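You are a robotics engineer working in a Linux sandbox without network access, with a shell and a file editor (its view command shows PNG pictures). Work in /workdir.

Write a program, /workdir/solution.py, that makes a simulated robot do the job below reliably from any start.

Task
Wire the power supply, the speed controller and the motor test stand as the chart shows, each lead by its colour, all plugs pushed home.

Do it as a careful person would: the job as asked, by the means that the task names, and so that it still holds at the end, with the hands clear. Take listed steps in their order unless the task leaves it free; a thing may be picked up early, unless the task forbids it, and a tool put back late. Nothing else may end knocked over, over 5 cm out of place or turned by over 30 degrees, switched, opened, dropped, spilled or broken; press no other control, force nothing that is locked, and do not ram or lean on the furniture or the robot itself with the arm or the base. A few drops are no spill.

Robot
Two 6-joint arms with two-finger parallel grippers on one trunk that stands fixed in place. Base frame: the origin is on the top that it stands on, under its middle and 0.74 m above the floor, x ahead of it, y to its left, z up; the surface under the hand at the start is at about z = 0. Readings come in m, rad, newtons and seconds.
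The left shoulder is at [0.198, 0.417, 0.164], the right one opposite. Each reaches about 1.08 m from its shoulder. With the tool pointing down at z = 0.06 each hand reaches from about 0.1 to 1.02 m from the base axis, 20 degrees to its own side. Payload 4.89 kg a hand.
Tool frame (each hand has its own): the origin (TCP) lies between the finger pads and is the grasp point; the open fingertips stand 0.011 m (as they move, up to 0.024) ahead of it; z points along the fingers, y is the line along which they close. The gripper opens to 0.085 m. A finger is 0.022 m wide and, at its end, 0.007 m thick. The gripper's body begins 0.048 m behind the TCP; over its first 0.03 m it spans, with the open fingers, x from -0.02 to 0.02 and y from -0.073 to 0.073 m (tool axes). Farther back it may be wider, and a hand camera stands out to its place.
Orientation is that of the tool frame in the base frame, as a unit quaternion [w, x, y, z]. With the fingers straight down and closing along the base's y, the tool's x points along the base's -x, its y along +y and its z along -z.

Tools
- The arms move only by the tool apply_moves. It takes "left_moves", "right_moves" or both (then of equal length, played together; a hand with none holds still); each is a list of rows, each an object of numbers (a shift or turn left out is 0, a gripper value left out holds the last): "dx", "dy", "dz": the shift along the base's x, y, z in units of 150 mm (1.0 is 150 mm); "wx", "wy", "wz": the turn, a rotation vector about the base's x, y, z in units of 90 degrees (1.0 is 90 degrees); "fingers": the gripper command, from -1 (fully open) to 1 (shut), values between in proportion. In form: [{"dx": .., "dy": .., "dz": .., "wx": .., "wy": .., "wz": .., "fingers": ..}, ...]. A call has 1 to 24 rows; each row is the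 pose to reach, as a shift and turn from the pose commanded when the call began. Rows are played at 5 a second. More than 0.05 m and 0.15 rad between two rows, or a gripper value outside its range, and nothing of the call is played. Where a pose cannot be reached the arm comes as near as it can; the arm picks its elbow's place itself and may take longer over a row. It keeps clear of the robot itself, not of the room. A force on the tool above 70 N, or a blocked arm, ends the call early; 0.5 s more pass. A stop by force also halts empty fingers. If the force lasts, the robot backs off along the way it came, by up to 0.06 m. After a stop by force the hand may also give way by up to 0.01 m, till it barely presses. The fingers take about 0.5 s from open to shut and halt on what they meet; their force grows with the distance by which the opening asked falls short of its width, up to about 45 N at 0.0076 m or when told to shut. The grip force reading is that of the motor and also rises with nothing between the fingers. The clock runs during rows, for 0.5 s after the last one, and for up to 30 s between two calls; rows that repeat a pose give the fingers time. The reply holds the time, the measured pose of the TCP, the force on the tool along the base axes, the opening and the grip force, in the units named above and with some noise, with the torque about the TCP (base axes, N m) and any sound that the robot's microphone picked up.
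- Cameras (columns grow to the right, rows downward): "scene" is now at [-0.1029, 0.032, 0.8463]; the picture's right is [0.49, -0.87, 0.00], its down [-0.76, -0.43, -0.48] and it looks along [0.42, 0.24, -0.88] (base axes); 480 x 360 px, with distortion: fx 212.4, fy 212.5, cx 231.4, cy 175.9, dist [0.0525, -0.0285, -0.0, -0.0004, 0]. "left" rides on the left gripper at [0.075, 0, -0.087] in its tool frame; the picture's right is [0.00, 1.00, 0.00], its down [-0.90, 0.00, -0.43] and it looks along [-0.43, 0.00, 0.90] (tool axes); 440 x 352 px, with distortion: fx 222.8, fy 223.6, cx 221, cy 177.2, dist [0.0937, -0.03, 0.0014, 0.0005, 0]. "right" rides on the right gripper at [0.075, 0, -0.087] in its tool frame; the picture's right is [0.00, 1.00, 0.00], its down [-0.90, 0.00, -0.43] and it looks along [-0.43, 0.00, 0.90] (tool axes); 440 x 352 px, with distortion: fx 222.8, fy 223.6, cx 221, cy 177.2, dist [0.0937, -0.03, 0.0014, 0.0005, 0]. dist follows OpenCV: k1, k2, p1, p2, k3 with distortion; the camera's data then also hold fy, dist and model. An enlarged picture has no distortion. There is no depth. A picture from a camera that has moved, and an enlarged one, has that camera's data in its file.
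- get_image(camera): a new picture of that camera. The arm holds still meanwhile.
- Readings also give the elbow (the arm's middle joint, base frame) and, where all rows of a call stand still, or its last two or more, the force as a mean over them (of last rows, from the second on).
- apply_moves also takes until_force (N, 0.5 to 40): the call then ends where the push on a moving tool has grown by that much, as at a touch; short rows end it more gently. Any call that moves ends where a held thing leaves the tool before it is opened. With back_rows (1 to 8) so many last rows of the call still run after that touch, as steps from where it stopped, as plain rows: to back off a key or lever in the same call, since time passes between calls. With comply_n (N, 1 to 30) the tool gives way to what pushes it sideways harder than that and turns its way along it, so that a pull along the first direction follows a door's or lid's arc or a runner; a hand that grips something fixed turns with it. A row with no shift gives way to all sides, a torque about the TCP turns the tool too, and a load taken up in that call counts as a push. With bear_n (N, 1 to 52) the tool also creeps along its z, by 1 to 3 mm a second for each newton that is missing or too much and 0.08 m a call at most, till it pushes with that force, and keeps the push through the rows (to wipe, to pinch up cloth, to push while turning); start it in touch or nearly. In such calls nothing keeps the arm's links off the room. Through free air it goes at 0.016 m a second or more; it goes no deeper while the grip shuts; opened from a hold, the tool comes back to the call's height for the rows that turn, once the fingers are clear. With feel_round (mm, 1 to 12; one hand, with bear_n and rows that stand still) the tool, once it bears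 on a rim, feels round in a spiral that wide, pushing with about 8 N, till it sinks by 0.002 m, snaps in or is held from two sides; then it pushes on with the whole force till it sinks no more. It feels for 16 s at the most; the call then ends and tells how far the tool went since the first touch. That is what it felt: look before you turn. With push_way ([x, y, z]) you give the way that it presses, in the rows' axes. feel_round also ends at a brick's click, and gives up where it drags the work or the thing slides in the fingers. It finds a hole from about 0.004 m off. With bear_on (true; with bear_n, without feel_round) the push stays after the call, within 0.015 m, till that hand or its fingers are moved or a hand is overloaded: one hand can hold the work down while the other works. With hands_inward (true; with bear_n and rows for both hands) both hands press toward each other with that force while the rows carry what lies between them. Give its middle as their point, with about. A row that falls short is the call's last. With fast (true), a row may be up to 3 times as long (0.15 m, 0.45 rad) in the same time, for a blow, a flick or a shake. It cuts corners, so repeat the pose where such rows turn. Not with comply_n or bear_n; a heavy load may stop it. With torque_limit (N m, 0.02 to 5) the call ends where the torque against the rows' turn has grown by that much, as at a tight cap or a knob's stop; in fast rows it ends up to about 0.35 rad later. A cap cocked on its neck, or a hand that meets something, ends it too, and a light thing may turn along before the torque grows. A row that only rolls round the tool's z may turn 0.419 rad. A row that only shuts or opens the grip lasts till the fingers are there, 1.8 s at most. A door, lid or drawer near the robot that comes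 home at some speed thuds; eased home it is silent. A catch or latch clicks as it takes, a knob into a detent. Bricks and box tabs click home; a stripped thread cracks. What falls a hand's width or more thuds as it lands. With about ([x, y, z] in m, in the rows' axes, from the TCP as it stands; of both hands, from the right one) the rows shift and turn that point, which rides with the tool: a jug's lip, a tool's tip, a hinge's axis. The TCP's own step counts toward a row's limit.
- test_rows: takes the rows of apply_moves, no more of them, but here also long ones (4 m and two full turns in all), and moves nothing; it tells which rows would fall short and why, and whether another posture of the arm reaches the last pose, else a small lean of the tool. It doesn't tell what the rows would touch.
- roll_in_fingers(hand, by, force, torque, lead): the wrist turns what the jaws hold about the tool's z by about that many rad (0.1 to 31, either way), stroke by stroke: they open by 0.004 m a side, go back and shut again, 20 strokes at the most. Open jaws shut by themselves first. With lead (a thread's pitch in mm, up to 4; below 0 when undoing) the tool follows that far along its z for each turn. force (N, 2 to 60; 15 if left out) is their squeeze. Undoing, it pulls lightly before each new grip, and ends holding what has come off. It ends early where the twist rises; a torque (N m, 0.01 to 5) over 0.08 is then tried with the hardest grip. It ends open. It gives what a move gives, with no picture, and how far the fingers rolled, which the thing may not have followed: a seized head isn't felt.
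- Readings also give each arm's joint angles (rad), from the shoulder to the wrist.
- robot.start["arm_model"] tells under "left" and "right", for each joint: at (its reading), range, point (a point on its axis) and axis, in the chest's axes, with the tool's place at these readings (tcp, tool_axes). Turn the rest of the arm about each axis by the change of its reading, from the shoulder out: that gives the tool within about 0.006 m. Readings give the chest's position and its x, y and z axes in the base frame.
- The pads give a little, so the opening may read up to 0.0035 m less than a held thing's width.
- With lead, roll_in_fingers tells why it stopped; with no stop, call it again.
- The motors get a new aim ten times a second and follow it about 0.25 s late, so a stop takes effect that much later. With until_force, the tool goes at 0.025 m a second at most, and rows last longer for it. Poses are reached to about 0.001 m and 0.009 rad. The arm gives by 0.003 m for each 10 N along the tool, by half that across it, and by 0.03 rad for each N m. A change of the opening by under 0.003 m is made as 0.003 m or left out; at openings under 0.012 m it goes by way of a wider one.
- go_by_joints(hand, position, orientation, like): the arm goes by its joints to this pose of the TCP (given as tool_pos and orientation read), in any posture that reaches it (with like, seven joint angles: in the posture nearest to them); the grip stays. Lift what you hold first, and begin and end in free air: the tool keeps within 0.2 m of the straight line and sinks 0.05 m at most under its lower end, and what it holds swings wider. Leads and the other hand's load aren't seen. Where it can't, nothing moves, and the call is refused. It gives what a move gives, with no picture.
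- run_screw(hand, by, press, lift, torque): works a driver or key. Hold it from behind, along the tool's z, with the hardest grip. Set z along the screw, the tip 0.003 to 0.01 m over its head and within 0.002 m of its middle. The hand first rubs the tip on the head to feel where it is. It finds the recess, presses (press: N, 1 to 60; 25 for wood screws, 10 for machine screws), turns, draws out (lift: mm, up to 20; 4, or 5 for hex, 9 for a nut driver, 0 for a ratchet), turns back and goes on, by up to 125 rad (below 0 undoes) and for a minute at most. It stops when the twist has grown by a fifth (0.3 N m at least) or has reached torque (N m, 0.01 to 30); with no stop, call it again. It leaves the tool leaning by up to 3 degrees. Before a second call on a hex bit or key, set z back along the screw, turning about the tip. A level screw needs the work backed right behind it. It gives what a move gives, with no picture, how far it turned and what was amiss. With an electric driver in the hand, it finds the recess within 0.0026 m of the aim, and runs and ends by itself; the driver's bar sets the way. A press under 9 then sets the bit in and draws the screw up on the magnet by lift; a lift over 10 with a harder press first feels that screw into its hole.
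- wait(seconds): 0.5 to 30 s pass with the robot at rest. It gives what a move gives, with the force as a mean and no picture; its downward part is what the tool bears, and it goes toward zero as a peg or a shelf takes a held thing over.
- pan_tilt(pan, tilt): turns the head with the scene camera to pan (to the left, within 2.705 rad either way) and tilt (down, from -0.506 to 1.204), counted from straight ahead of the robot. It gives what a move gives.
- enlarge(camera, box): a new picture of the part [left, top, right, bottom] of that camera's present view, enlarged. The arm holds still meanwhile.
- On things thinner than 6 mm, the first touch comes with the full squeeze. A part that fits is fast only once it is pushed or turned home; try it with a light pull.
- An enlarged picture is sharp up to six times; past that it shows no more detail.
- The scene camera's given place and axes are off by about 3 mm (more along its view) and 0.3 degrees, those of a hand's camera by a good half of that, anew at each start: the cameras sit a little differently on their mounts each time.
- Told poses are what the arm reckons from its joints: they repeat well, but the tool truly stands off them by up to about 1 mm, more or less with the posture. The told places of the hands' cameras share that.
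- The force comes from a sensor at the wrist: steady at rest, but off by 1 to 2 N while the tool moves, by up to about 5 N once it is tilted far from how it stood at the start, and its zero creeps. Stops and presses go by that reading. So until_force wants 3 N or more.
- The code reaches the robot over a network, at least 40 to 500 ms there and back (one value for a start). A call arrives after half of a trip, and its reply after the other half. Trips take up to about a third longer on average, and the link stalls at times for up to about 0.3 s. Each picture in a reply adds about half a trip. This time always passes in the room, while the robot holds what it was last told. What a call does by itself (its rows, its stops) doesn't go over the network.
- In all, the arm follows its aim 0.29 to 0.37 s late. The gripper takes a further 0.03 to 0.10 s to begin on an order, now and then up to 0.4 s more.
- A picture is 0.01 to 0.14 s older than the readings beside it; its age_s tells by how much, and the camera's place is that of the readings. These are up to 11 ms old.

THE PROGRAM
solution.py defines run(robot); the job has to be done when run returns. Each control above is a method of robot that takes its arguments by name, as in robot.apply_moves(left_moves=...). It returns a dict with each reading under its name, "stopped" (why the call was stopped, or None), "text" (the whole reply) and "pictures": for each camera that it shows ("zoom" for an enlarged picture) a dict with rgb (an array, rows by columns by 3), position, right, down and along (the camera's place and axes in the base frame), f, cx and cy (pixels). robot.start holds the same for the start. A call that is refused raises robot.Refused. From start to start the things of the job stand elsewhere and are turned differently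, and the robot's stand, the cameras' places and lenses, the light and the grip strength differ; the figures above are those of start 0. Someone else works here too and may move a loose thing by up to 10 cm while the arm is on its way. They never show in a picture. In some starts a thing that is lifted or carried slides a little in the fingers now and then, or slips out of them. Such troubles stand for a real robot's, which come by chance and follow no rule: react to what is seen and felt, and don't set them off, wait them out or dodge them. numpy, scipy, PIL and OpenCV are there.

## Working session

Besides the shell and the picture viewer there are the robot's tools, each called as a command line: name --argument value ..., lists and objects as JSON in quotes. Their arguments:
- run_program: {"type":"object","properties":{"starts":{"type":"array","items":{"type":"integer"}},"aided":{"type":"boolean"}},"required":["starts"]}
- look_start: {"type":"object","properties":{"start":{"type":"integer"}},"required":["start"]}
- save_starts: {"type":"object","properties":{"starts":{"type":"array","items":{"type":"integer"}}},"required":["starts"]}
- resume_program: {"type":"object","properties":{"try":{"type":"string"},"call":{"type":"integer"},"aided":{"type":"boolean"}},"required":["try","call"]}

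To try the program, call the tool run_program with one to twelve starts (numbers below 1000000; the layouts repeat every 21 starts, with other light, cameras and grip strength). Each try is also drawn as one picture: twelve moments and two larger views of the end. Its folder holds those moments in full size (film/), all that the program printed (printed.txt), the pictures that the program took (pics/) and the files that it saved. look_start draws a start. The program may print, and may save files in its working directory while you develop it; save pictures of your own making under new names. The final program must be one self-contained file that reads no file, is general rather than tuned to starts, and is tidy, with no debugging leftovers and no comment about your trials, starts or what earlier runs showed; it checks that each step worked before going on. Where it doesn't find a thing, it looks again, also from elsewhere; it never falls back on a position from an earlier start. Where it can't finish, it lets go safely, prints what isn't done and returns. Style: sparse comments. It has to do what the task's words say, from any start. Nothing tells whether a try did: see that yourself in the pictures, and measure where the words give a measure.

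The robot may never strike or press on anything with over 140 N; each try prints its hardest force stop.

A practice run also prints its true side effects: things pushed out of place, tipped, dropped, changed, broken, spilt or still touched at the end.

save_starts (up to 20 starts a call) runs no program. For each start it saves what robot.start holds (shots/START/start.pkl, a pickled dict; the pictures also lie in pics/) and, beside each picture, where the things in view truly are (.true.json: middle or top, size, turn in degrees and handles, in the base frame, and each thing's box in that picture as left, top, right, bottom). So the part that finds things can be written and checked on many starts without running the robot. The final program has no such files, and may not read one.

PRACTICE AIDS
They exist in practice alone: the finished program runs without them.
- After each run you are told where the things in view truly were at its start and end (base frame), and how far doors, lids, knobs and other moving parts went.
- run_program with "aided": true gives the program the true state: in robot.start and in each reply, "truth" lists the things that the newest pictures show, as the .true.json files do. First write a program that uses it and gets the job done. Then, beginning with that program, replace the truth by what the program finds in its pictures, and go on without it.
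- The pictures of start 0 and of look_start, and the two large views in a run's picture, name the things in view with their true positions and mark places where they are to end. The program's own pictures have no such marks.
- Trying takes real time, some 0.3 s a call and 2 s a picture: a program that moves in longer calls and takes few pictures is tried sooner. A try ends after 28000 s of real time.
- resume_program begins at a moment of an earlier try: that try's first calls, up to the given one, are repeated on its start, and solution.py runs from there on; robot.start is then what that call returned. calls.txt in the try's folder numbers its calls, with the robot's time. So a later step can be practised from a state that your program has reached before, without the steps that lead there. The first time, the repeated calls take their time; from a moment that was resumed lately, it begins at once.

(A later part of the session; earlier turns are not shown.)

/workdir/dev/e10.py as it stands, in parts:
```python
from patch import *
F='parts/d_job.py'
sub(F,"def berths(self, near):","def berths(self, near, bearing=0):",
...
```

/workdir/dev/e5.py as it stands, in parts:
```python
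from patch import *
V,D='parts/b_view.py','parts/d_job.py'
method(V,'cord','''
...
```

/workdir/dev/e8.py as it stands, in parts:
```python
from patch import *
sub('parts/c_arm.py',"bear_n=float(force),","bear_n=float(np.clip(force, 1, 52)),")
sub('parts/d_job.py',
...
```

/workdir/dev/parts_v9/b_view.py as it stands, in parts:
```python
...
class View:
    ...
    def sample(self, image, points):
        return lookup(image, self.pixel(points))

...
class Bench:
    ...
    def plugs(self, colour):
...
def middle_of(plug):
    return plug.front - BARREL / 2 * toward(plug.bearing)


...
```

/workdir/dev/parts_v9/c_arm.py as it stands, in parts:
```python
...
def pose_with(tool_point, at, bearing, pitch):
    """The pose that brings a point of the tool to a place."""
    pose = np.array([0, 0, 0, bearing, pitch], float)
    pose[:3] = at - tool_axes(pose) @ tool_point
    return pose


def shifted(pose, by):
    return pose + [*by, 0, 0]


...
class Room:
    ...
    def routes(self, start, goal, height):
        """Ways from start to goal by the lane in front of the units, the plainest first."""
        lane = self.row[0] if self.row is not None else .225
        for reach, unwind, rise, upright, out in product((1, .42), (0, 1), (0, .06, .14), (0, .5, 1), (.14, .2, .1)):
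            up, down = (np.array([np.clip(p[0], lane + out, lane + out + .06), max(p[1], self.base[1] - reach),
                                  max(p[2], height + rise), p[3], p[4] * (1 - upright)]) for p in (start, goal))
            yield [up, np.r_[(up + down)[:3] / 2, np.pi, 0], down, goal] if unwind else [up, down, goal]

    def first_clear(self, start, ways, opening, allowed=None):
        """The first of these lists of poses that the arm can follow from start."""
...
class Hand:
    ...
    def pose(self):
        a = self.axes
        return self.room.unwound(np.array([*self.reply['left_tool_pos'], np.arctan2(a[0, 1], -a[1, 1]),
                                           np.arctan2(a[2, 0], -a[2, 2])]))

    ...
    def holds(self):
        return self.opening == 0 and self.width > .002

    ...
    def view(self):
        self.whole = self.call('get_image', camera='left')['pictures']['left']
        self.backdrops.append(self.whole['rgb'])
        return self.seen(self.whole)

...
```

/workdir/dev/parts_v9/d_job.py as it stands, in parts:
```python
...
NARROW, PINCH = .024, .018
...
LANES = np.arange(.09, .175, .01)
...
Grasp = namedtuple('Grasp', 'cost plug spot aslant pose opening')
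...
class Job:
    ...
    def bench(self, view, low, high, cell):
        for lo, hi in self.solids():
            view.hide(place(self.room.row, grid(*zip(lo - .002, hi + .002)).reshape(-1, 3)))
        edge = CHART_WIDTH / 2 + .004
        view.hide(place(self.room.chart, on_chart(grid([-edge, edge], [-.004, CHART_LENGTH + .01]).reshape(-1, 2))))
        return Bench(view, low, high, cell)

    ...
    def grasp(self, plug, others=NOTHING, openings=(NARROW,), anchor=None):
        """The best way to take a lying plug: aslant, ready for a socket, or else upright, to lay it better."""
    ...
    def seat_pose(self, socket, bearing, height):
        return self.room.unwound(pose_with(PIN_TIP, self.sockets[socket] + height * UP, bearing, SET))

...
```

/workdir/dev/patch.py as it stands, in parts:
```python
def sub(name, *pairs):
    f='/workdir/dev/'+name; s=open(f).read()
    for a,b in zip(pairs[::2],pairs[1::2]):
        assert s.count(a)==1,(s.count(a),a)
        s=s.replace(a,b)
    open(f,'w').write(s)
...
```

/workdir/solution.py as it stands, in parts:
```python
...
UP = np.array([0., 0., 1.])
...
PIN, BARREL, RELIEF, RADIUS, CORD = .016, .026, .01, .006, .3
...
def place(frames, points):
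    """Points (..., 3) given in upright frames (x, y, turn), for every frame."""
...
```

```bash
cd /workdir/dev; sed -n 931,1400p ../solution.py
```

```text
    def tether(self):
        """Tells whether a path keeps the held plug within the cord's length of the lead's seated one."""
        anchor = self.anchor(self.colour)
        if anchor is None:
            return None

        def reach(path):
            ends = path[:, :3] + tool_axes(path) @ CORD_END
            return np.linalg.norm(ends - self.sockets[anchor] - (BARREL + RELIEF) * UP, axis=1).max()

        limit = max(CORD - .018, reach(self.hand.pose[None]) + .003)
        return lambda path: reach(path) < limit

    def arches(self, anchor, socket):
        """Ways for a lead's second plug that lift the slack over the units and drop it behind them."""
        start, fixed, goal = self.hand.pose, self.sockets[anchor], self.sockets[socket]
        span = np.linalg.norm((goal - fixed)[:2])
        backs = (.02, 0) if self.by_shoulder(self.colour) else (.08, .06, .04, .02, 0)
        if self.spanned(socket) or span > CORD - .05:
            # Coming from behind, the pin would pull the other lead's cord onto the socket.
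            backs = (-.03, -.015, 0)
        for bearing, back, rise in product(self.untangled(start, anchor, socket), backs, (.14, .19, .24)):
            hover = self.seat_pose(socket, bearing, .03)
            slack = np.sqrt(max((CORD - .035) ** 2 - span ** 2 - back ** 2, 0))
            top = fixed[2] + np.clip(slack - .016, .06, .16) - goal[2]
            high = shifted(self.seat_pose(socket, bearing, top), (0 if slack > .07 else .1) * (fixed - goal) * [1, 1, 0])
            lifted = np.array([start[0], .85 * start[1] + .15 * fixed[1], rise,
                               start[3] + .3 * np.clip(high[3] - start[3], -1, 1), start[4] / 3])
            behind = -back * toward(self.room.row[2])
            way = [lifted, shifted(high, .05 * toward(bearing))]
            if back > 0:
                way += [shifted(high, behind), shifted(hover, behind + .02 * UP), hover]
            else:
                way += [shifted(high, behind), shifted(hover, behind - .016 * UP)]
            yield way + [self.seat_pose(socket, bearing, .014)]

    def choose(self):
        """The lead to go on with, and the best way to take it; leads that span others' sockets come last."""
        def span(colour):
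            return abs(np.diff(SOCKET_AT[list(self.wiring[colour]), 1])[0])

        colours = self.open_colours()
        options = []
        for colour in colours:
            a, b = self.wiring[colour]
            covered = sum(span(c) < span(colour) - .02 and any(a < k < b for k in self.wiring[c]) for c in colours)
            grasps = filter(None, (self.grasp(plug, self.other_leads(colour)) for plug in self.plugs[colour]))
            best = min(grasps, key=lambda g: g.cost, default=None)
            cost = (min(best.cost, 1) if best else 1.1) + 1.2 * covered + .2 * min(a, 2)
            options.append((cost + .3 * self.misses[colour] - 3 * (self.anchor(colour) is not None), colour, best))
        return min(options, key=lambda o: o[0])[1:]

    def pinches(self, cord, others, middle):
        """Poses that pinch a cord where it runs free, best first: near its ends, and upright rather than aslant."""
        spots = []
        for spot in cord[np.unique(np.round(cord / .008), axis=0, return_index=True)[1]]:
            near = cord[np.linalg.norm(cord - spot, axis=1) < .02]
            if len(near) > 25:
                spread, ways = np.linalg.eigh(np.cov(near[:, :2].T))
                frame = np.r_[near.mean(0)[:2], np.arctan2(ways[1, 1], ways[0, 1])]
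                if spread[0] < .0022 ** 2 and spread[1] > .009 ** 2:
                    off = np.abs(within(frame, others))
                    cost = min(1, ((off[:, 0] < .017) & (off[:, 1] < .016)).sum() / 8)
                    cost += .3 * min(1, ((off[:, 0] < .03) & (off[:, 1] < .03)).sum() / 20)
                    cost += (np.linalg.norm(self.shunned - spot, axis=1) < .03).sum()
                    spots.append((cost + 4 * abs(np.linalg.norm(frame[:2] - middle[:2]) - .13), frame))
        spots = [(np.array([x, y, .0005]), bearing) for _, (x, y, bearing) in sorted(spots, key=lambda s: s[0])]
        yield from (pose for pose in (self.upright(*spot, PINCH) for spot in spots) if pose is not None)
        for lean, (spot, bearing), side, turn in product((.35, .55), spots, (-1, 1), (0, np.pi)):
            pose = self.room.unwound(pose_with(PAD_CORNER, spot, bearing + turn + side * (lean + .15), lean))
            if self.gap_for(pose, PINCH) > .003:
                yield pose

    # ---- handling

    def look_close(self, point):
        return self.bench(self.hand.zoom(point, 2.4), point - .085, point + .085, .0005)

    def close_on(self, pose, opening, least, most):
        """Grips something on the bench; lets go again unless it is as thick as it should be."""
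        hand = self.hand
        hand.go([shifted(pose, .035 * UP)], opening=opening, step=.03, rest=0)
        hand.go([shifted(pose, .008 * UP), pose], step=.01, snag=20.)
        hand.close((least + most) / 2)
        if hand.reply['stopped'] or hand.pose[2] > pose[2] + .003 or not least < hand.width < most:
            hand.open(opening)
            raise Setback('the fingers do not hold the %s lead alone' % self.colour)

    def shun(self, grasp):
        """Notes a grip as tried, so that another is preferred if the plug is still there afterwards."""
        self.tried = np.vstack([self.tried, [*grasp.spot[:2], grasp.aslant]])

    def take(self, grasp):
        """Takes a lying plug aslant, after laying it better if need be."""
        looks = 0
        for _ in range(7):
            if grasp is None:
                break
            self.hand.travel(over(grasp.pose), opening=OPEN, rest=2)
            planned, looks = grasp, looks + 1
            if looks < 4:
                bench = self.look_close(middle_of(grasp.plug))
                plug = min(bench.plugs(self.colour), key=lambda p: np.linalg.norm(p.front - grasp.plug.front), default=None)
                if plug is None:
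                    self.shun(grasp)
                    raise Setback('the %s plug is not where it should be' % self.colour)
                others = np.concatenate([bench.cord(c) for c in INKS if c != self.colour])
                grasp = self.grasp(plug, others, (NARROW, PINCH))
            if grasp and np.linalg.norm((grasp.pose - planned.pose) * [1, 1, 1, .06, 1]) < .05:
                self.shun(grasp)
                self.close_on(grasp.pose, grasp.opening, *GRIPPED)
                if grasp.aslant:
                    return
                grasp, looks = self.grasp(self.lay(plug)), 0
        raise Setback('no room to take the %s plug' % self.colour)

    def lay(self, plug):
        """Moves a plug that is held upright to a handy place, and lets it go there."""
        hand = self.hand
        held = hand.axes.T @ (middle_of(plug) - hand.pose[:3])
        for berth in self.berths(plug.front, plug.bearing):
            # The cord turns the plug part of the way back.
            turn = wrap(berth.bearing - plug.bearing)
            goal = pose_with(held, middle_of(berth) + .001 * UP, hand.pose[3] + turn + np.clip(turn / 2, -.4, .4), hand.pose[4])
            way = [hand.pose, shifted(hand.pose, .025 * UP), shifted(goal, .025 * UP), goal]
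            if self.room.clearance(steps(way), max(hand.width, PINCH)) > 0:
                hand.go(way[1:], step=.015, snag=SNAG)
                self.leave(.05)
                return berth
        raise Setback('no room to lay the %s plug' % self.colour)

    def check_hold(self):
        if not GRIPPED[0] < self.hand.width < GRIPPED[1]:
            raise Setback('the %s plug has slipped' % self.colour)

    def sight(self, socket, bearing):
        """With the pin over a socket: its tip in the tool frame (None if hidden), its upright pitch, and the socket."""
        hand = self.hand
        self.check_hold()
        view = hand.zoom(hand.where(PIN_TIP), 4)
        tip, frame, fit = find_held(view, hand.where(PIN_TIP), PIN_AXES @ hand.axes.T)
        ring, clear = find_ring(view, self.sockets[socket], toward(bearing + np.pi / 2))
        if fit < .62:
            raise Setback('the %s plug sits badly in the fingers' % self.colour)
        pitch = SET + np.clip(frame[2] - np.clip(frame[2], -.035, .035), -.15, .35)
        if clear < .5 or (clear < .68 and np.linalg.norm(ring - self.sockets[socket]) > .0035):
            ring = self.sockets[socket] + .001 * UP
        if frame[0] < -.008:
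            return Sighting(None, SET, ring, False)
        return Sighting(hand.axes.T @ (tip - hand.pose[:3]), pitch, ring, clear > .7)

    def sweep(self, socket, bearing, seen, stroke):
        """Draws the pin low across a socket, which pushes cords off it."""
        hand, hover = self.hand, self.seat_pose(socket, bearing, .014)
        tip = PIN_TIP if seen.tip is None else seen.tip
        ways = ([pose_with(tip, seen.ring + x * stroke + z * UP, bearing, seen.pitch)
                 for x, z in ((0, rise), (-start, rise), (-start, .002), (end, .002), (end, .004))] + [hover]
                for end, start, rise in product((.034, .024, .014), (.02, .012), (.05, .014)))
        poses = self.room.first_clear(hand.pose, ways, hand.width, self.tether())
        if poses and not hand.follow(poses, step=.012, rest=2, snag=SNAG):
            hand.go([hover], step=.012, rest=2, snag=SNAG)

    def enter(self, socket, bearing, seen):
        """Gets the pin into the socket's mouth; gives the tip, the socket and the force reading in free air."""
        hand, depth = self.hand, 0
        for attempt in range(5):
            if attempt:
                hand.go([shifted(hand.pose, .008 * UP), self.seat_pose(socket, bearing, .014)], step=.01, rest=2)
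                seen = self.sight(socket, bearing)
            if seen.tip is None:
                break
            line = (seen.tip - hand.camera) / np.linalg.norm(seen.tip - hand.camera)
            tip, ring, free = seen.tip + depth * line, seen.ring, hand.force[2]
            hand.go([pose_with(tip, ring + .003 * UP, bearing, seen.pitch)], step=.006, rest=2)
            zero = min(hand.force[2], free + 3)
            for force in (8, 9, 14):
                hand.press(zero + force, 5)
                sunk = (ring - hand.where(tip))[2]
                if sunk > .0035 or (sunk < .0022 and hand.force[2] - zero > 4):
                    break
            if sunk <= .0035:
                # On the rim, the height of the touch tells how far along the line of sight the tip really is.
                depth += np.clip(sunk / (hand.axes @ line)[2], -.005, .005)
                if attempt:
                    hand.press(zero + 12, 3, feel_round=5)
            if (ring - hand.where(tip))[2] > .0035:
                return tip, ring, zero
        raise Setback('the %s plug does not find %s' % (self.colour, SOCKETS[socket]))

    def push(self, forces, floor):
        """Presses down ever harder until the plug has snapped and sinks no more; False if the hand gets too low."""
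        hand = self.hand
        for force in forces:
            height, snapped = hand.pose[2], hand.heard['snap']
            hand.press(force, 5)
            if hand.pose[2] < floor or not hand.holds:
                return False
            if snapped and hand.pose[2] > height - .0005:
                return True
        return False

    def shove(self, socket, zero):
        """Pushes a plug home by its shoulder, for when the barrel slides in the fingers; False if none is there."""
        hand, bearing = self.hand, self.seated[socket][3]
        shoulder = self.seated[socket][:3] + tool_axes(self.seated[socket]) @ PIN_TIP + (PIN + BARREL) * UP
        hand.open(PINCH)
        hand.go([shifted(hand.pose, .015 * UP)], step=.008)
        for pitch in rad([-20, -30, -40]):
            home = self.room.unwound(pose_with(FINGER_END, shoulder - .0045 * np.tan(pitch) * UP, bearing, pitch))
            if self.room.clearance(steps([hand.pose, shifted(home, .014 * UP), home]), PINCH) > 0:
                break
        for proud in (.004, .009, .014):
            hand.go([shifted(home, proud * UP)], step=.012, opening=PINCH, rest=2)
            hand.close(.008)
            if hand.width < .0095:
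                break
            hand.open(PINCH)
        if hand.holds:
            self.push(zero + np.array([28, 34, 40, 46]), home[2] - .004)
        return hand.holds

    def seat(self, socket):
        """Pushes the held plug home; if it won't go, sweeps the socket clear and tries once more."""
        hand, bearing = self.hand, self.hand.pose[3]
        strokes = cycle(rad([180, 270, 0, 90]))
        for again in (False, True):
            seen = self.sight(socket, bearing)
            for count in range(4):
                if seen.clear and (count or not again):
                    break
                self.sweep(socket, bearing, seen, toward(self.room.row[2] + next(strokes)))
                seen = self.sight(socket, bearing)
            hand.heard['snap'] = 0
            tip, ring, zero = self.enter(socket, bearing, seen)
            mouth = ring + np.clip(hand.where(tip) - ring, -.001, .001) * [1, 1, 0]
            self.seated[socket] = pose_with(PIN_TIP, mouth - PIN * UP, bearing, SET)
            self.doubted.add(socket)
            floor = pose_with(tip, ring - PIN * UP, *hand.pose[3:])[2] - .0015
            home = self.push(zero + np.array([20, 25, 30, 35, 40]), floor)
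            if home or (self.shove(socket, zero) and hand.heard['snap']):
                self.doubted.remove(socket)
            self.update_room()
            self.leave()
            if socket not in self.doubted:
                return
            self.unplug(socket)
        raise Setback('the %s plug does not go home in %s' % (self.colour, SOCKETS[socket]))

    def leave(self, distance=.09):
        """Opens and draws the fingers back along their length; a loop of cord slips off once they lean along its pull."""
        hand = self.hand
        hand.open(max(hand.opening, NARROW))
        start, back = hand.pose, -hand.axes[:, 2]
        leant = [pose_with(FINGER_END, hand.where(FINGER_END) + .04 * back, start[3], pitch)
                 for pitch in np.copysign(rad([75, 60, 0]), start[4])]
        straight = [[shifted(start, distance * way)]
                    for way in (back, UP, UP + [.6, 0, 0], UP - [.5, 0, 0], UP + [0, .5, 0], UP - [0, .5, 0])]
        bent = [[shifted(start, .04 * back), pose, shifted(pose, -.07 * tool_axes(pose)[:, 2])] for pose in leant]
        for way in straight[:1] + bent + straight[1:]:
            if self.room.clearance(np.array(way[-2:]), hand.opening) > 0 and hand.follow(way, step=.02, snag=8.):
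                hand.wary = False
                return
        raise Setback('the fingers are caught in a cord')

    def unplug(self, socket):
        """Pulls a plug out and keeps it over its socket; tells whether it had been latched."""
        hand, pose = self.hand, self.seated[socket]
        hand.travel(shifted(pose, .05 * (toward(pose[3]) + UP)), opening=NARROW)
        hand.go([shifted(pose, .03 * toward(pose[3]) + .008 * UP), pose], step=.012, rest=2)
        hand.close(2 * RADIUS)
        pops, zero, gripped = hand.heard['pop'], hand.force[2], hand.width > GRIPPED[0]
        hand.follow([shifted(pose, .03 * UP)], step=.004, rest=2)
        latched, hand.heard['pop'] = hand.heard['pop'] > pops, pops
        stuck = gripped and not latched and (hand.width < GRIPPED[0] or hand.force[2] < zero - 6)
        stuck = stuck and self.shove(socket, zero)
        self.doubted.discard(socket)
        if stuck:
            self.leave()
            raise Setback('the plug in %s does not come out' % SOCKETS[socket])
        del self.seated[socket]
        self.update_room()
        return latched

    def replug(self):
        """Tries the likeliest of the doubted plugs by pulling it, and seats it again."""
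        socket = min(self.doubted, key=lambda k: (k not in self.wiring[self.colour],
                                                  abs(self.sockets[k, 1] - self.hand.pose[1])))
        self.colour = next(colour for colour, ends in self.wiring.items() if socket in ends)
        if not self.unplug(socket):
            self.doubted.clear()
        self.seat(socket)

    def first_end(self):
        """Seats the held plug of a loose lead; tells how to take the other one where it should then lie."""
        hand = self.hand
        lifted = shifted(hand.pose, .035 * UP)
        way, landing = self.plan_landing(self.colour, lifted)
        hand.go([lifted, way[0]], step=.03, rest=0, snag=SNAG)
        hand.go(way[1:], step=.03, rest=3)
        self.check_hold()
        self.shunned = np.vstack([self.shunned, landing.plug.front])
        hand.go(landing.poses[1:], step=.027, rest=2)
        self.seat(landing.socket)
        return self.grasp(landing.plug)

    def second_end(self, grasp):
        anchor = self.anchor(self.colour)
        socket = sum(self.wiring[self.colour]) - anchor
        self.take(grasp)
        self.hand.go([shifted(self.hand.pose, .03 * UP)], step=.015, rest=0, snag=SNAG)
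        self.hand.go_any(self.arches(anchor, socket), self.tether(), step=.025, rest=2, snag=SNAG)
        self.seat(socket)
        self.shunned, self.tried = NOTHING, NOTHING

    def draw_out(self):
        """Lifts a lead whose plugs can't be taken by its cord, and lays it out straight where there is room."""
        hand, colour = self.hand, self.colour
        cord = self.cords[colour]
        middle = np.median(cord, 0) if len(cord) else UP
        pose = next(self.pinches(cord, self.other_leads(colour), middle), None)
        if pose is None:
            raise Setback('the %s lead is not within reach' % colour)
        spot = np.r_[pose[:2], RADIUS]
        hand.travel(over(pose), opening=OPEN, rest=2)
        bench = self.look_close(spot)
        cord = bench.cord(colour)
        pose = next(self.pinches(cord[np.linalg.norm(cord - spot, axis=1) < .05],
                                 np.concatenate([bench.cord(c) for c in INKS if c != colour]), middle), None)
        self.shunned = np.vstack([self.shunned, spot])
        if pose is None:
            raise Setback('the %s cord is not where it should be' % colour)
        places = [(*self.lying(colour, lane, y, side * np.pi / 2), lane, y, side)
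                  for lane, y, side in product(LANES[2::2], np.arange(-.33, .34, .06), (-1, 1)) if side * y > -.1]
        for plug, _, lane, y, side in sorted(places, key=lambda p: p[1] + .3 * np.linalg.norm(p[0].front - spot)):
            poses = [np.r_[place(self.room.row, np.array([lane, y + side * along, z])), np.pi, 0]
                     for along, z in ((.08, DANGLE + .02), (.06, .29), (-.17, .2), (-.29, .06), (-.3, .035))]
            if self.room.clearance(steps(poses), PINCH) > .008 and self.handy(plug):
                break
        else:
            raise Setback('no room to lay the %s lead' % colour)
        self.close_on(pose, PINCH, .002, .008)
        hand.go([shifted(pose, .035 * UP)], step=.015, rest=0, snag=SNAG)
        hand.go_any(self.room.routes(hand.pose, poses[0], DANGLE), step=.03, rest=3, snag=SNAG)
        hand.go(poses[1:], step=.025)
        self.leave()

    def wire_next(self):
        for stations, out in SURVEYS[::-1] if sum(self.misses.values()) % 2 else SURVEYS:
            self.survey(stations, out)
            self.colour, grasp = self.choose()
            if self.plugs[self.colour]:
                break
        anchor = self.anchor(self.colour)
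        afresh = grasp is None or self.misses[self.colour] % 4 == 3
        if afresh and anchor is None:
            self.draw_out()
            self.misses[self.colour] = 0
        elif afresh:
            self.unplug(anchor)
            self.check_hold()
            self.misses[self.colour] = 0
            self.second_end(self.first_end())
        elif anchor is None:
            self.take(grasp)
            self.second_end(self.first_end())
        else:
            self.second_end(grasp)

    def set_down(self):
        """Brings what the hand holds down to the lane nearby."""
        hand = self.hand
        hand.follow([shifted(hand.pose, .03 * UP)], step=.01, snag=SNAG)
        grasps = filter(None, map(self.grasp, islice(self.berths(hand.pose[:3] * [1, 1, 0]), 5)))
        plain = (np.r_[self.room.row[0] + lane, hand.pose[1], .045, bearing, 0]
                 for bearing, lane in product((hand.pose[3], np.pi), LANES[::2]))
        ways = (way + [shifted(goal, .012 * UP)] for goal in chain((g.pose for g in grasps if g.aslant), plain)
                for way in chain([[over(goal)]], self.room.routes(hand.pose, over(goal), .15)))
        for _ in range(3):
            poses = self.room.first_clear(hand.pose, ways, hand.width, self.tether())
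            if poses is None or hand.follow(poses, step=.025, snag=SNAG) or not hand.holds:
                return

    def let_go(self):
        """Frees the hand after a setback."""
        hand = self.hand
        with suppress(Setback, self.robot.Refused):
            if hand.holds and hand.pose[2] > .05:
                self.set_down()
        with suppress(Setback, self.robot.Refused):
            if hand.opening < OPEN or hand.wary:
                self.leave()

    def prepare(self):
        self.raise_arms()
        self.find_units()
        self.study_chart()
        self.hand.calibrate()
        self.find_sockets()

    def empty_sockets(self):
        """Looks over the units for sockets without a plug."""
        empty = set()
        for unit in UNITS:
            middle = self.sockets[list(unit)].mean(0)
            self.look_from(middle + [.12, 0, .27], 32, .3)
            view = self.hand.zoom(middle + .015 * UP, 1.9)
            empty |= {k for k in unit if not plug_stands(view, self.sockets[k])}
        return empty

    def work(self):
        """Wires lead after lead; a step that fails is tried again in another way."""
        for _ in range(ROUNDS):
            try:
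                if self.hand.heard['pop']:
                    self.hand.heard['pop'] = 0
                    self.doubted |= self.seated.keys()
                if self.doubted:
                    self.replug()
                elif self.open_colours():
                    self.wire_next()
                else:
                    self.doubted = self.empty_sockets() - self.rechecked
                    self.rechecked |= self.doubted
                    if not self.doubted:
                        return
            except (Setback, self.robot.Refused) as trouble:
                print('Trying again:', trouble)
                self.misses[self.colour or self.open_colours()[0]] += 1
                self.let_go()
        raise Setback('too many setbacks; the wiring has not been checked')

    def withdraw(self):
        with suppress(Setback, self.robot.Refused):
            self.hand.go([shifted(self.hand.pose, max(0, .25 - self.hand.pose[2]) * UP)])
            if self.room.row is not None:
                self.look_from(place(self.room.row, np.array([.13, 0, .5])), 20, .3)


def run(robot):
    job = Job(robot)
    try:
        job.prepare()
        job.work()
    except (Setback, robot.Refused) as trouble:
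        print('Stopped:', trouble)
    job.withdraw()
    for colour in job.open_colours() if job.wiring else INKS:
        print('Not done: the %s lead is not plugged in at both ends.' % colour)
    for socket in job.doubted:
        print('Not done: the plug in %s may not be home.' % SOCKETS[socket])
```

```bash
cd /workdir/dev; cat build.py; cat patch.py; awk 'length>120 {print FILENAME": "FNR": "length}' ../solution.py; awk 'length>120 {print}' ../solution.py
```

```text
import sys,glob,re
src=''.join(open(f).read() for f in sorted(glob.glob('/workdir/dev/parts/*.py')))
if len(sys.argv)==1: src=re.sub(r'^ +(log|report|save)\(.*\n','',src,flags=re.M)
for f in sys.argv[1:]:src+=open('/workdir/dev/'+f).read()
compile(src,'s','exec');open('/workdir/solution.py','w').write(src.rstrip()+'\n');print(len(src.split('\n')),'lines')
def sub(name, *pairs):
    f='/workdir/dev/'+name; s=open(f).read()
    for a,b in zip(pairs[::2],pairs[1::2]):
        assert s.count(a)==1,(s.count(a),a)
        s=s.replace(a,b)
    open(f,'w').write(s)
def method(name, meth, text):
    import re
    f='/workdir/dev/'+name; s=open(f).read()
    m=re.search(r'^( *)def %s\(.*?(?=^\1def |^\1@|^\1# ----|^class |^def |^# -----|\Z)'%meth,s,re.S|re.M); assert m,meth
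    old=m.group(0); tail=old[len(old.rstrip('\n')):]
    s=s.replace(old,(text.strip('\n')+tail) if text.strip() else '')
    open(f,'w').write(s)
../solution.py: 160: 123
../solution.py: 235: 125
../solution.py: 298: 122
../solution.py: 577: 121
../solution.py: 804: 121
../solution.py: 814: 128
../solution.py: 815: 126
../solution.py: 823: 124
../solution.py: 879: 126
../solution.py: 957: 121
../solution.py: 1034: 124
../solution.py: 1055: 128
../solution.py: 1181: 122
        return sum(view.sample(mask, place(frames, inner)).mean(-1) - .7 * view.sample(mask, place(frames, outer)).mean(-1)
                       + [(-a, s * (.0009 + .42 * a), 0, .4, s * .92, 0) for a in np.linspace(.0004, .0023, 5) for s in both]
        thick = cv2.morphologyEx(mask, cv2.MORPH_OPEN, cv2.getStructuringElement(cv2.MORPH_ELLIPSE, (4 * every + 1,) * 2))
        poses = self.room.first_clear(self.pose, ways, max(self.opening, self.width, options.get('opening', 0)), allowed)
        """The approaches to a lead's second socket that don't wind its cord round the fingers on the way from a pose."""
        holds += [(1.2 + 10 * abs(back - BARREL / 2) + 100 * abs(aside), (-back, aside, .002 + abs(aside) / 2), False, 0, least)
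                  for back in (.013, .003, .023) for least, aside in ((NARROW, 0), (PINCH, 0), (PINCH, -.003), (PINCH, .003))]
                options.append(Grasp(cost + crowd + 50 * (NARROW - least) + 1.2 * tries, plug, spot, aslant, pose, opening))
        for lane, side, out in product(LANES[::2], (-1, 1), (.04, .08, .12, .2, -.04) if anchor is None else (.15, .18, .21)):
            high = shifted(self.seat_pose(socket, bearing, top), (0 if slack > .07 else .1) * (fixed - goal) * [1, 1, 0])
                plug = min(bench.plugs(self.colour), key=lambda p: np.linalg.norm(p.front - grasp.plug.front), default=None)
            goal = pose_with(held, middle_of(berth) + .001 * UP, hand.pose[3] + turn + np.clip(turn / 2, -.4, .4), hand.pose[4])
        """Opens and draws the fingers back along their length; a loop of cord slips off once they lean along its pull."""
```

```bash
cd /workdir/dev; cp ../solution.py /tmp/sol_v9.py; cat > /tmp/p.py <<'EOF'
import sys; sys.path.insert(0,'/workdir/dev')
from patch import sub
sub('parts/b_view.py',
"""        return sum(view.sample(mask, place(frames, inner)).mean(-1) - .7 * view.sample(mask, place(frames, outer)).mean(-1)
""","""        return sum(view.sample(mask, place(frames, inner)).mean(-1)
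                   - .7 * view.sample(mask, place(frames, outer)).mean(-1)
""",
"""                       + [(-a, s * (.0009 + .42 * a), 0, .4, s * .92, 0) for a in np.linspace(.0004, .0023, 5) for s in both]
""","""                       + [(-a, s * (.0009 + .42 * a), 0, .4, s * .92, 0)
                          for a in np.linspace(.0004, .0023, 5) for s in both]
""",
"""        thick = cv2.morphologyEx(mask, cv2.MORPH_OPEN, cv2.getStructuringElement(cv2.MORPH_ELLIPSE, (4 * every + 1,) * 2))
""","""        disc = cv2.getStructuringElement(cv2.MORPH_ELLIPSE, (4 * every + 1,) * 2)
        thick = cv2.morphologyEx(mask, cv2.MORPH_OPEN, disc)
""")
sub('parts/c_arm.py',
"""        poses = self.room.first_clear(self.pose, ways, max(self.opening, self.width, options.get('opening', 0)), allowed)
""","""        widest = max(self.opening, self.width, options.get('opening', 0))
        poses = self.room.first_clear(self.pose, ways, widest, allowed)
""",
"lane = self.row[0] if self.row is not None else .225","lane = goal[0] - .175 if self.row is None else self.row[0]")
sub('parts/d_job.py',
'''"""The approaches to a lead's second socket that don't wind its cord round the fingers on the way from a pose."""''',
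'''"""The approaches to a lead's second socket that, from a pose, don't wind its cord round the fingers."""''',
"""        holds += [(1.2 + 10 * abs(back - BARREL / 2) + 100 * abs(aside), (-back, aside, .002 + abs(aside) / 2), False, 0, least)
                  for back in (.013, .003, .023) for least, aside in ((NARROW, 0), (PINCH, 0), (PINCH, -.003), (PINCH, .003))]
""","""        for back in (.013, .003, .023):
            for least, aside in ((NARROW, 0), (PINCH, 0), (PINCH, -.003), (PINCH, .003)):
                cost = 1.2 + 10 * abs(back - BARREL / 2) + 100 * abs(aside)
                holds.append((cost, (-back, aside, .002 + abs(aside) / 2), False, 0, least))
""",
"""                options.append(Grasp(cost + crowd + 50 * (NARROW - least) + 1.2 * tries, plug, spot, aslant, pose, opening))
""","""                cost = cost + crowd + 50 * (NARROW - least) + 1.2 * tries
                options.append(Grasp(cost, plug, spot, aslant, pose, opening))
""",
"""        for lane, side, out in product(LANES[::2], (-1, 1), (.04, .08, .12, .2, -.04) if anchor is None else (.15, .18, .21)):
""","""        outs = (.04, .08, .12, .2, -.04) if anchor is None else (.15, .18, .21)
        for lane, side, out in product(LANES[::2], (-1, 1), outs):
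""",
"""            high = shifted(self.seat_pose(socket, bearing, top), (0 if slack > .07 else .1) * (fixed - goal) * [1, 1, 0])
""","""            inward = (0 if slack > .07 else .1) * (fixed - goal) * [1, 1, 0]
            high = shifted(self.seat_pose(socket, bearing, top), inward)
""",
"""                plug = min(bench.plugs(self.colour), key=lambda p: np.linalg.norm(p.front - grasp.plug.front), default=None)
""","""                plug = min(bench.plugs(self.colour), default=None,
                           key=lambda p: np.linalg.norm(p.front - grasp.plug.front))
""",
"""            goal = pose_with(held, middle_of(berth) + .001 * UP, hand.pose[3] + turn + np.clip(turn / 2, -.4, .4), hand.pose[4])
""","""            bearing = hand.pose[3] + turn + np.clip(turn / 2, -.4, .4)
            goal = pose_with(held, middle_of(berth) + .001 * UP, bearing, hand.pose[4])
""",
'''"""Opens and draws the fingers back along their length; a loop of cord slips off once they lean along its pull."""''',
'''"""Opens and draws the fingers back; a loop of cord slips off them once they lean along its pull."""''')
EOF
python3 /tmp/p.py; printf '\n\n' >> parts/c_arm.py; python3 build.py; diff /tmp/sol_v9.py ../solution.py; awk 'length>120 {print FILENAME": "FNR": "length}' ../solution.py; grep -n "log(\|report(\|save(\|open(" ../solution.py | grep -v "np.log\|hand.open\|def open"; python3 -c "import importlib.util as u; s=u.spec_from_file_location('s','/workdir/solution.py'); m=u.module_from_spec(s); s.loader.exec_module(m); print('ok')"; rm -rf parts_v10; cp -r parts parts_v10; cp ../solution.py /workdir/dev/final_v10.py
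```

```text
1395 lines
160c160,161
<         return sum(view.sample(mask, place(frames, inner)).mean(-1) - .7 * view.sample(mask, place(frames, outer)).mean(-1)
---
>         return sum(view.sample(mask, place(frames, inner)).mean(-1)
>                    - .7 * view.sample(mask, place(frames, outer)).mean(-1)
235c236,237
<                        + [(-a, s * (.0009 + .42 * a), 0, .4, s * .92, 0) for a in np.linspace(.0004, .0023, 5) for s in both]
---
>                        + [(-a, s * (.0009 + .42 * a), 0, .4, s * .92, 0)
>                           for a in np.linspace(.0004, .0023, 5) for s in both]
298c300,301
<         thick = cv2.morphologyEx(mask, cv2.MORPH_OPEN, cv2.getStructuringElement(cv2.MORPH_ELLIPSE, (4 * every + 1,) * 2))
---
>         disc = cv2.getStructuringElement(cv2.MORPH_ELLIPSE, (4 * every + 1,) * 2)
>         thick = cv2.morphologyEx(mask, cv2.MORPH_OPEN, disc)
479c482
<         lane = self.row[0] if self.row is not None else .225
---
>         lane = goal[0] - .175 if self.row is None else self.row[0]
577c580,581
<         poses = self.room.first_clear(self.pose, ways, max(self.opening, self.width, options.get('opening', 0)), allowed)
---
>         widest = max(self.opening, self.width, options.get('opening', 0))
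>         poses = self.room.first_clear(self.pose, ways, widest, allowed)
623a628,629
> 
> 
804c810
<         """The approaches to a lead's second socket that don't wind its cord round the fingers on the way from a pose."""
---
>         """The approaches to a lead's second socket that, from a pose, don't wind its cord round the fingers."""
814,815c820,823
<         holds += [(1.2 + 10 * abs(back - BARREL / 2) + 100 * abs(aside), (-back, aside, .002 + abs(aside) / 2), False, 0, least)
<                   for back in (.013, .003, .023) for least, aside in ((NARROW, 0), (PINCH, 0), (PINCH, -.003), (PINCH, .003))]
---
>         for back in (.013, .003, .023):
>             for least, aside in ((NARROW, 0), (PINCH, 0), (PINCH, -.003), (PINCH, .003)):
>                 cost = 1.2 + 10 * abs(back - BARREL / 2) + 100 * abs(aside)
>                 holds.append((cost, (-back, aside, .002 + abs(aside) / 2), False, 0, least))
823c831,832
<                 options.append(Grasp(cost + crowd + 50 * (NARROW - least) + 1.2 * tries, plug, spot, aslant, pose, opening))
---
>                 cost = cost + crowd + 50 * (NARROW - least) + 1.2 * tries
>                 options.append(Grasp(cost, plug, spot, aslant, pose, opening))
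879c888,889
<         for lane, side, out in product(LANES[::2], (-1, 1), (.04, .08, .12, .2, -.04) if anchor is None else (.15, .18, .21)):
---
>         outs = (.04, .08, .12, .2, -.04) if anchor is None else (.15, .18, .21)
>         for lane, side, out in product(LANES[::2], (-1, 1), outs):
957c967,968
<             high = shifted(self.seat_pose(socket, bearing, top), (0 if slack > .07 else .1) * (fixed - goal) * [1, 1, 0])
---
>             inward = (0 if slack > .07 else .1) * (fixed - goal) * [1, 1, 0]
>             high = shifted(self.seat_pose(socket, bearing, top), inward)
1034c1045,1046
<                 plug = min(bench.plugs(self.colour), key=lambda p: np.linalg.norm(p.front - grasp.plug.front), default=None)
---
>                 plug = min(bench.plugs(self.colour), default=None,
>                            key=lambda p: np.linalg.norm(p.front - grasp.plug.front))
1055c1067,1068
<             goal = pose_with(held, middle_of(berth) + .001 * UP, hand.pose[3] + turn + np.clip(turn / 2, -.4, .4), hand.pose[4])
---
>             bearing = hand.pose[3] + turn + np.clip(turn / 2, -.4, .4)
>             goal = pose_with(held, middle_of(berth) + .001 * UP, bearing, hand.pose[4])
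1181c1194
<         """Opens and draws the fingers back along their length; a loop of cord slips off once they lean along its pull."""
---
>         """Opens and draws the fingers back; a loop of cord slips off them once they lean along its pull."""
ok
```

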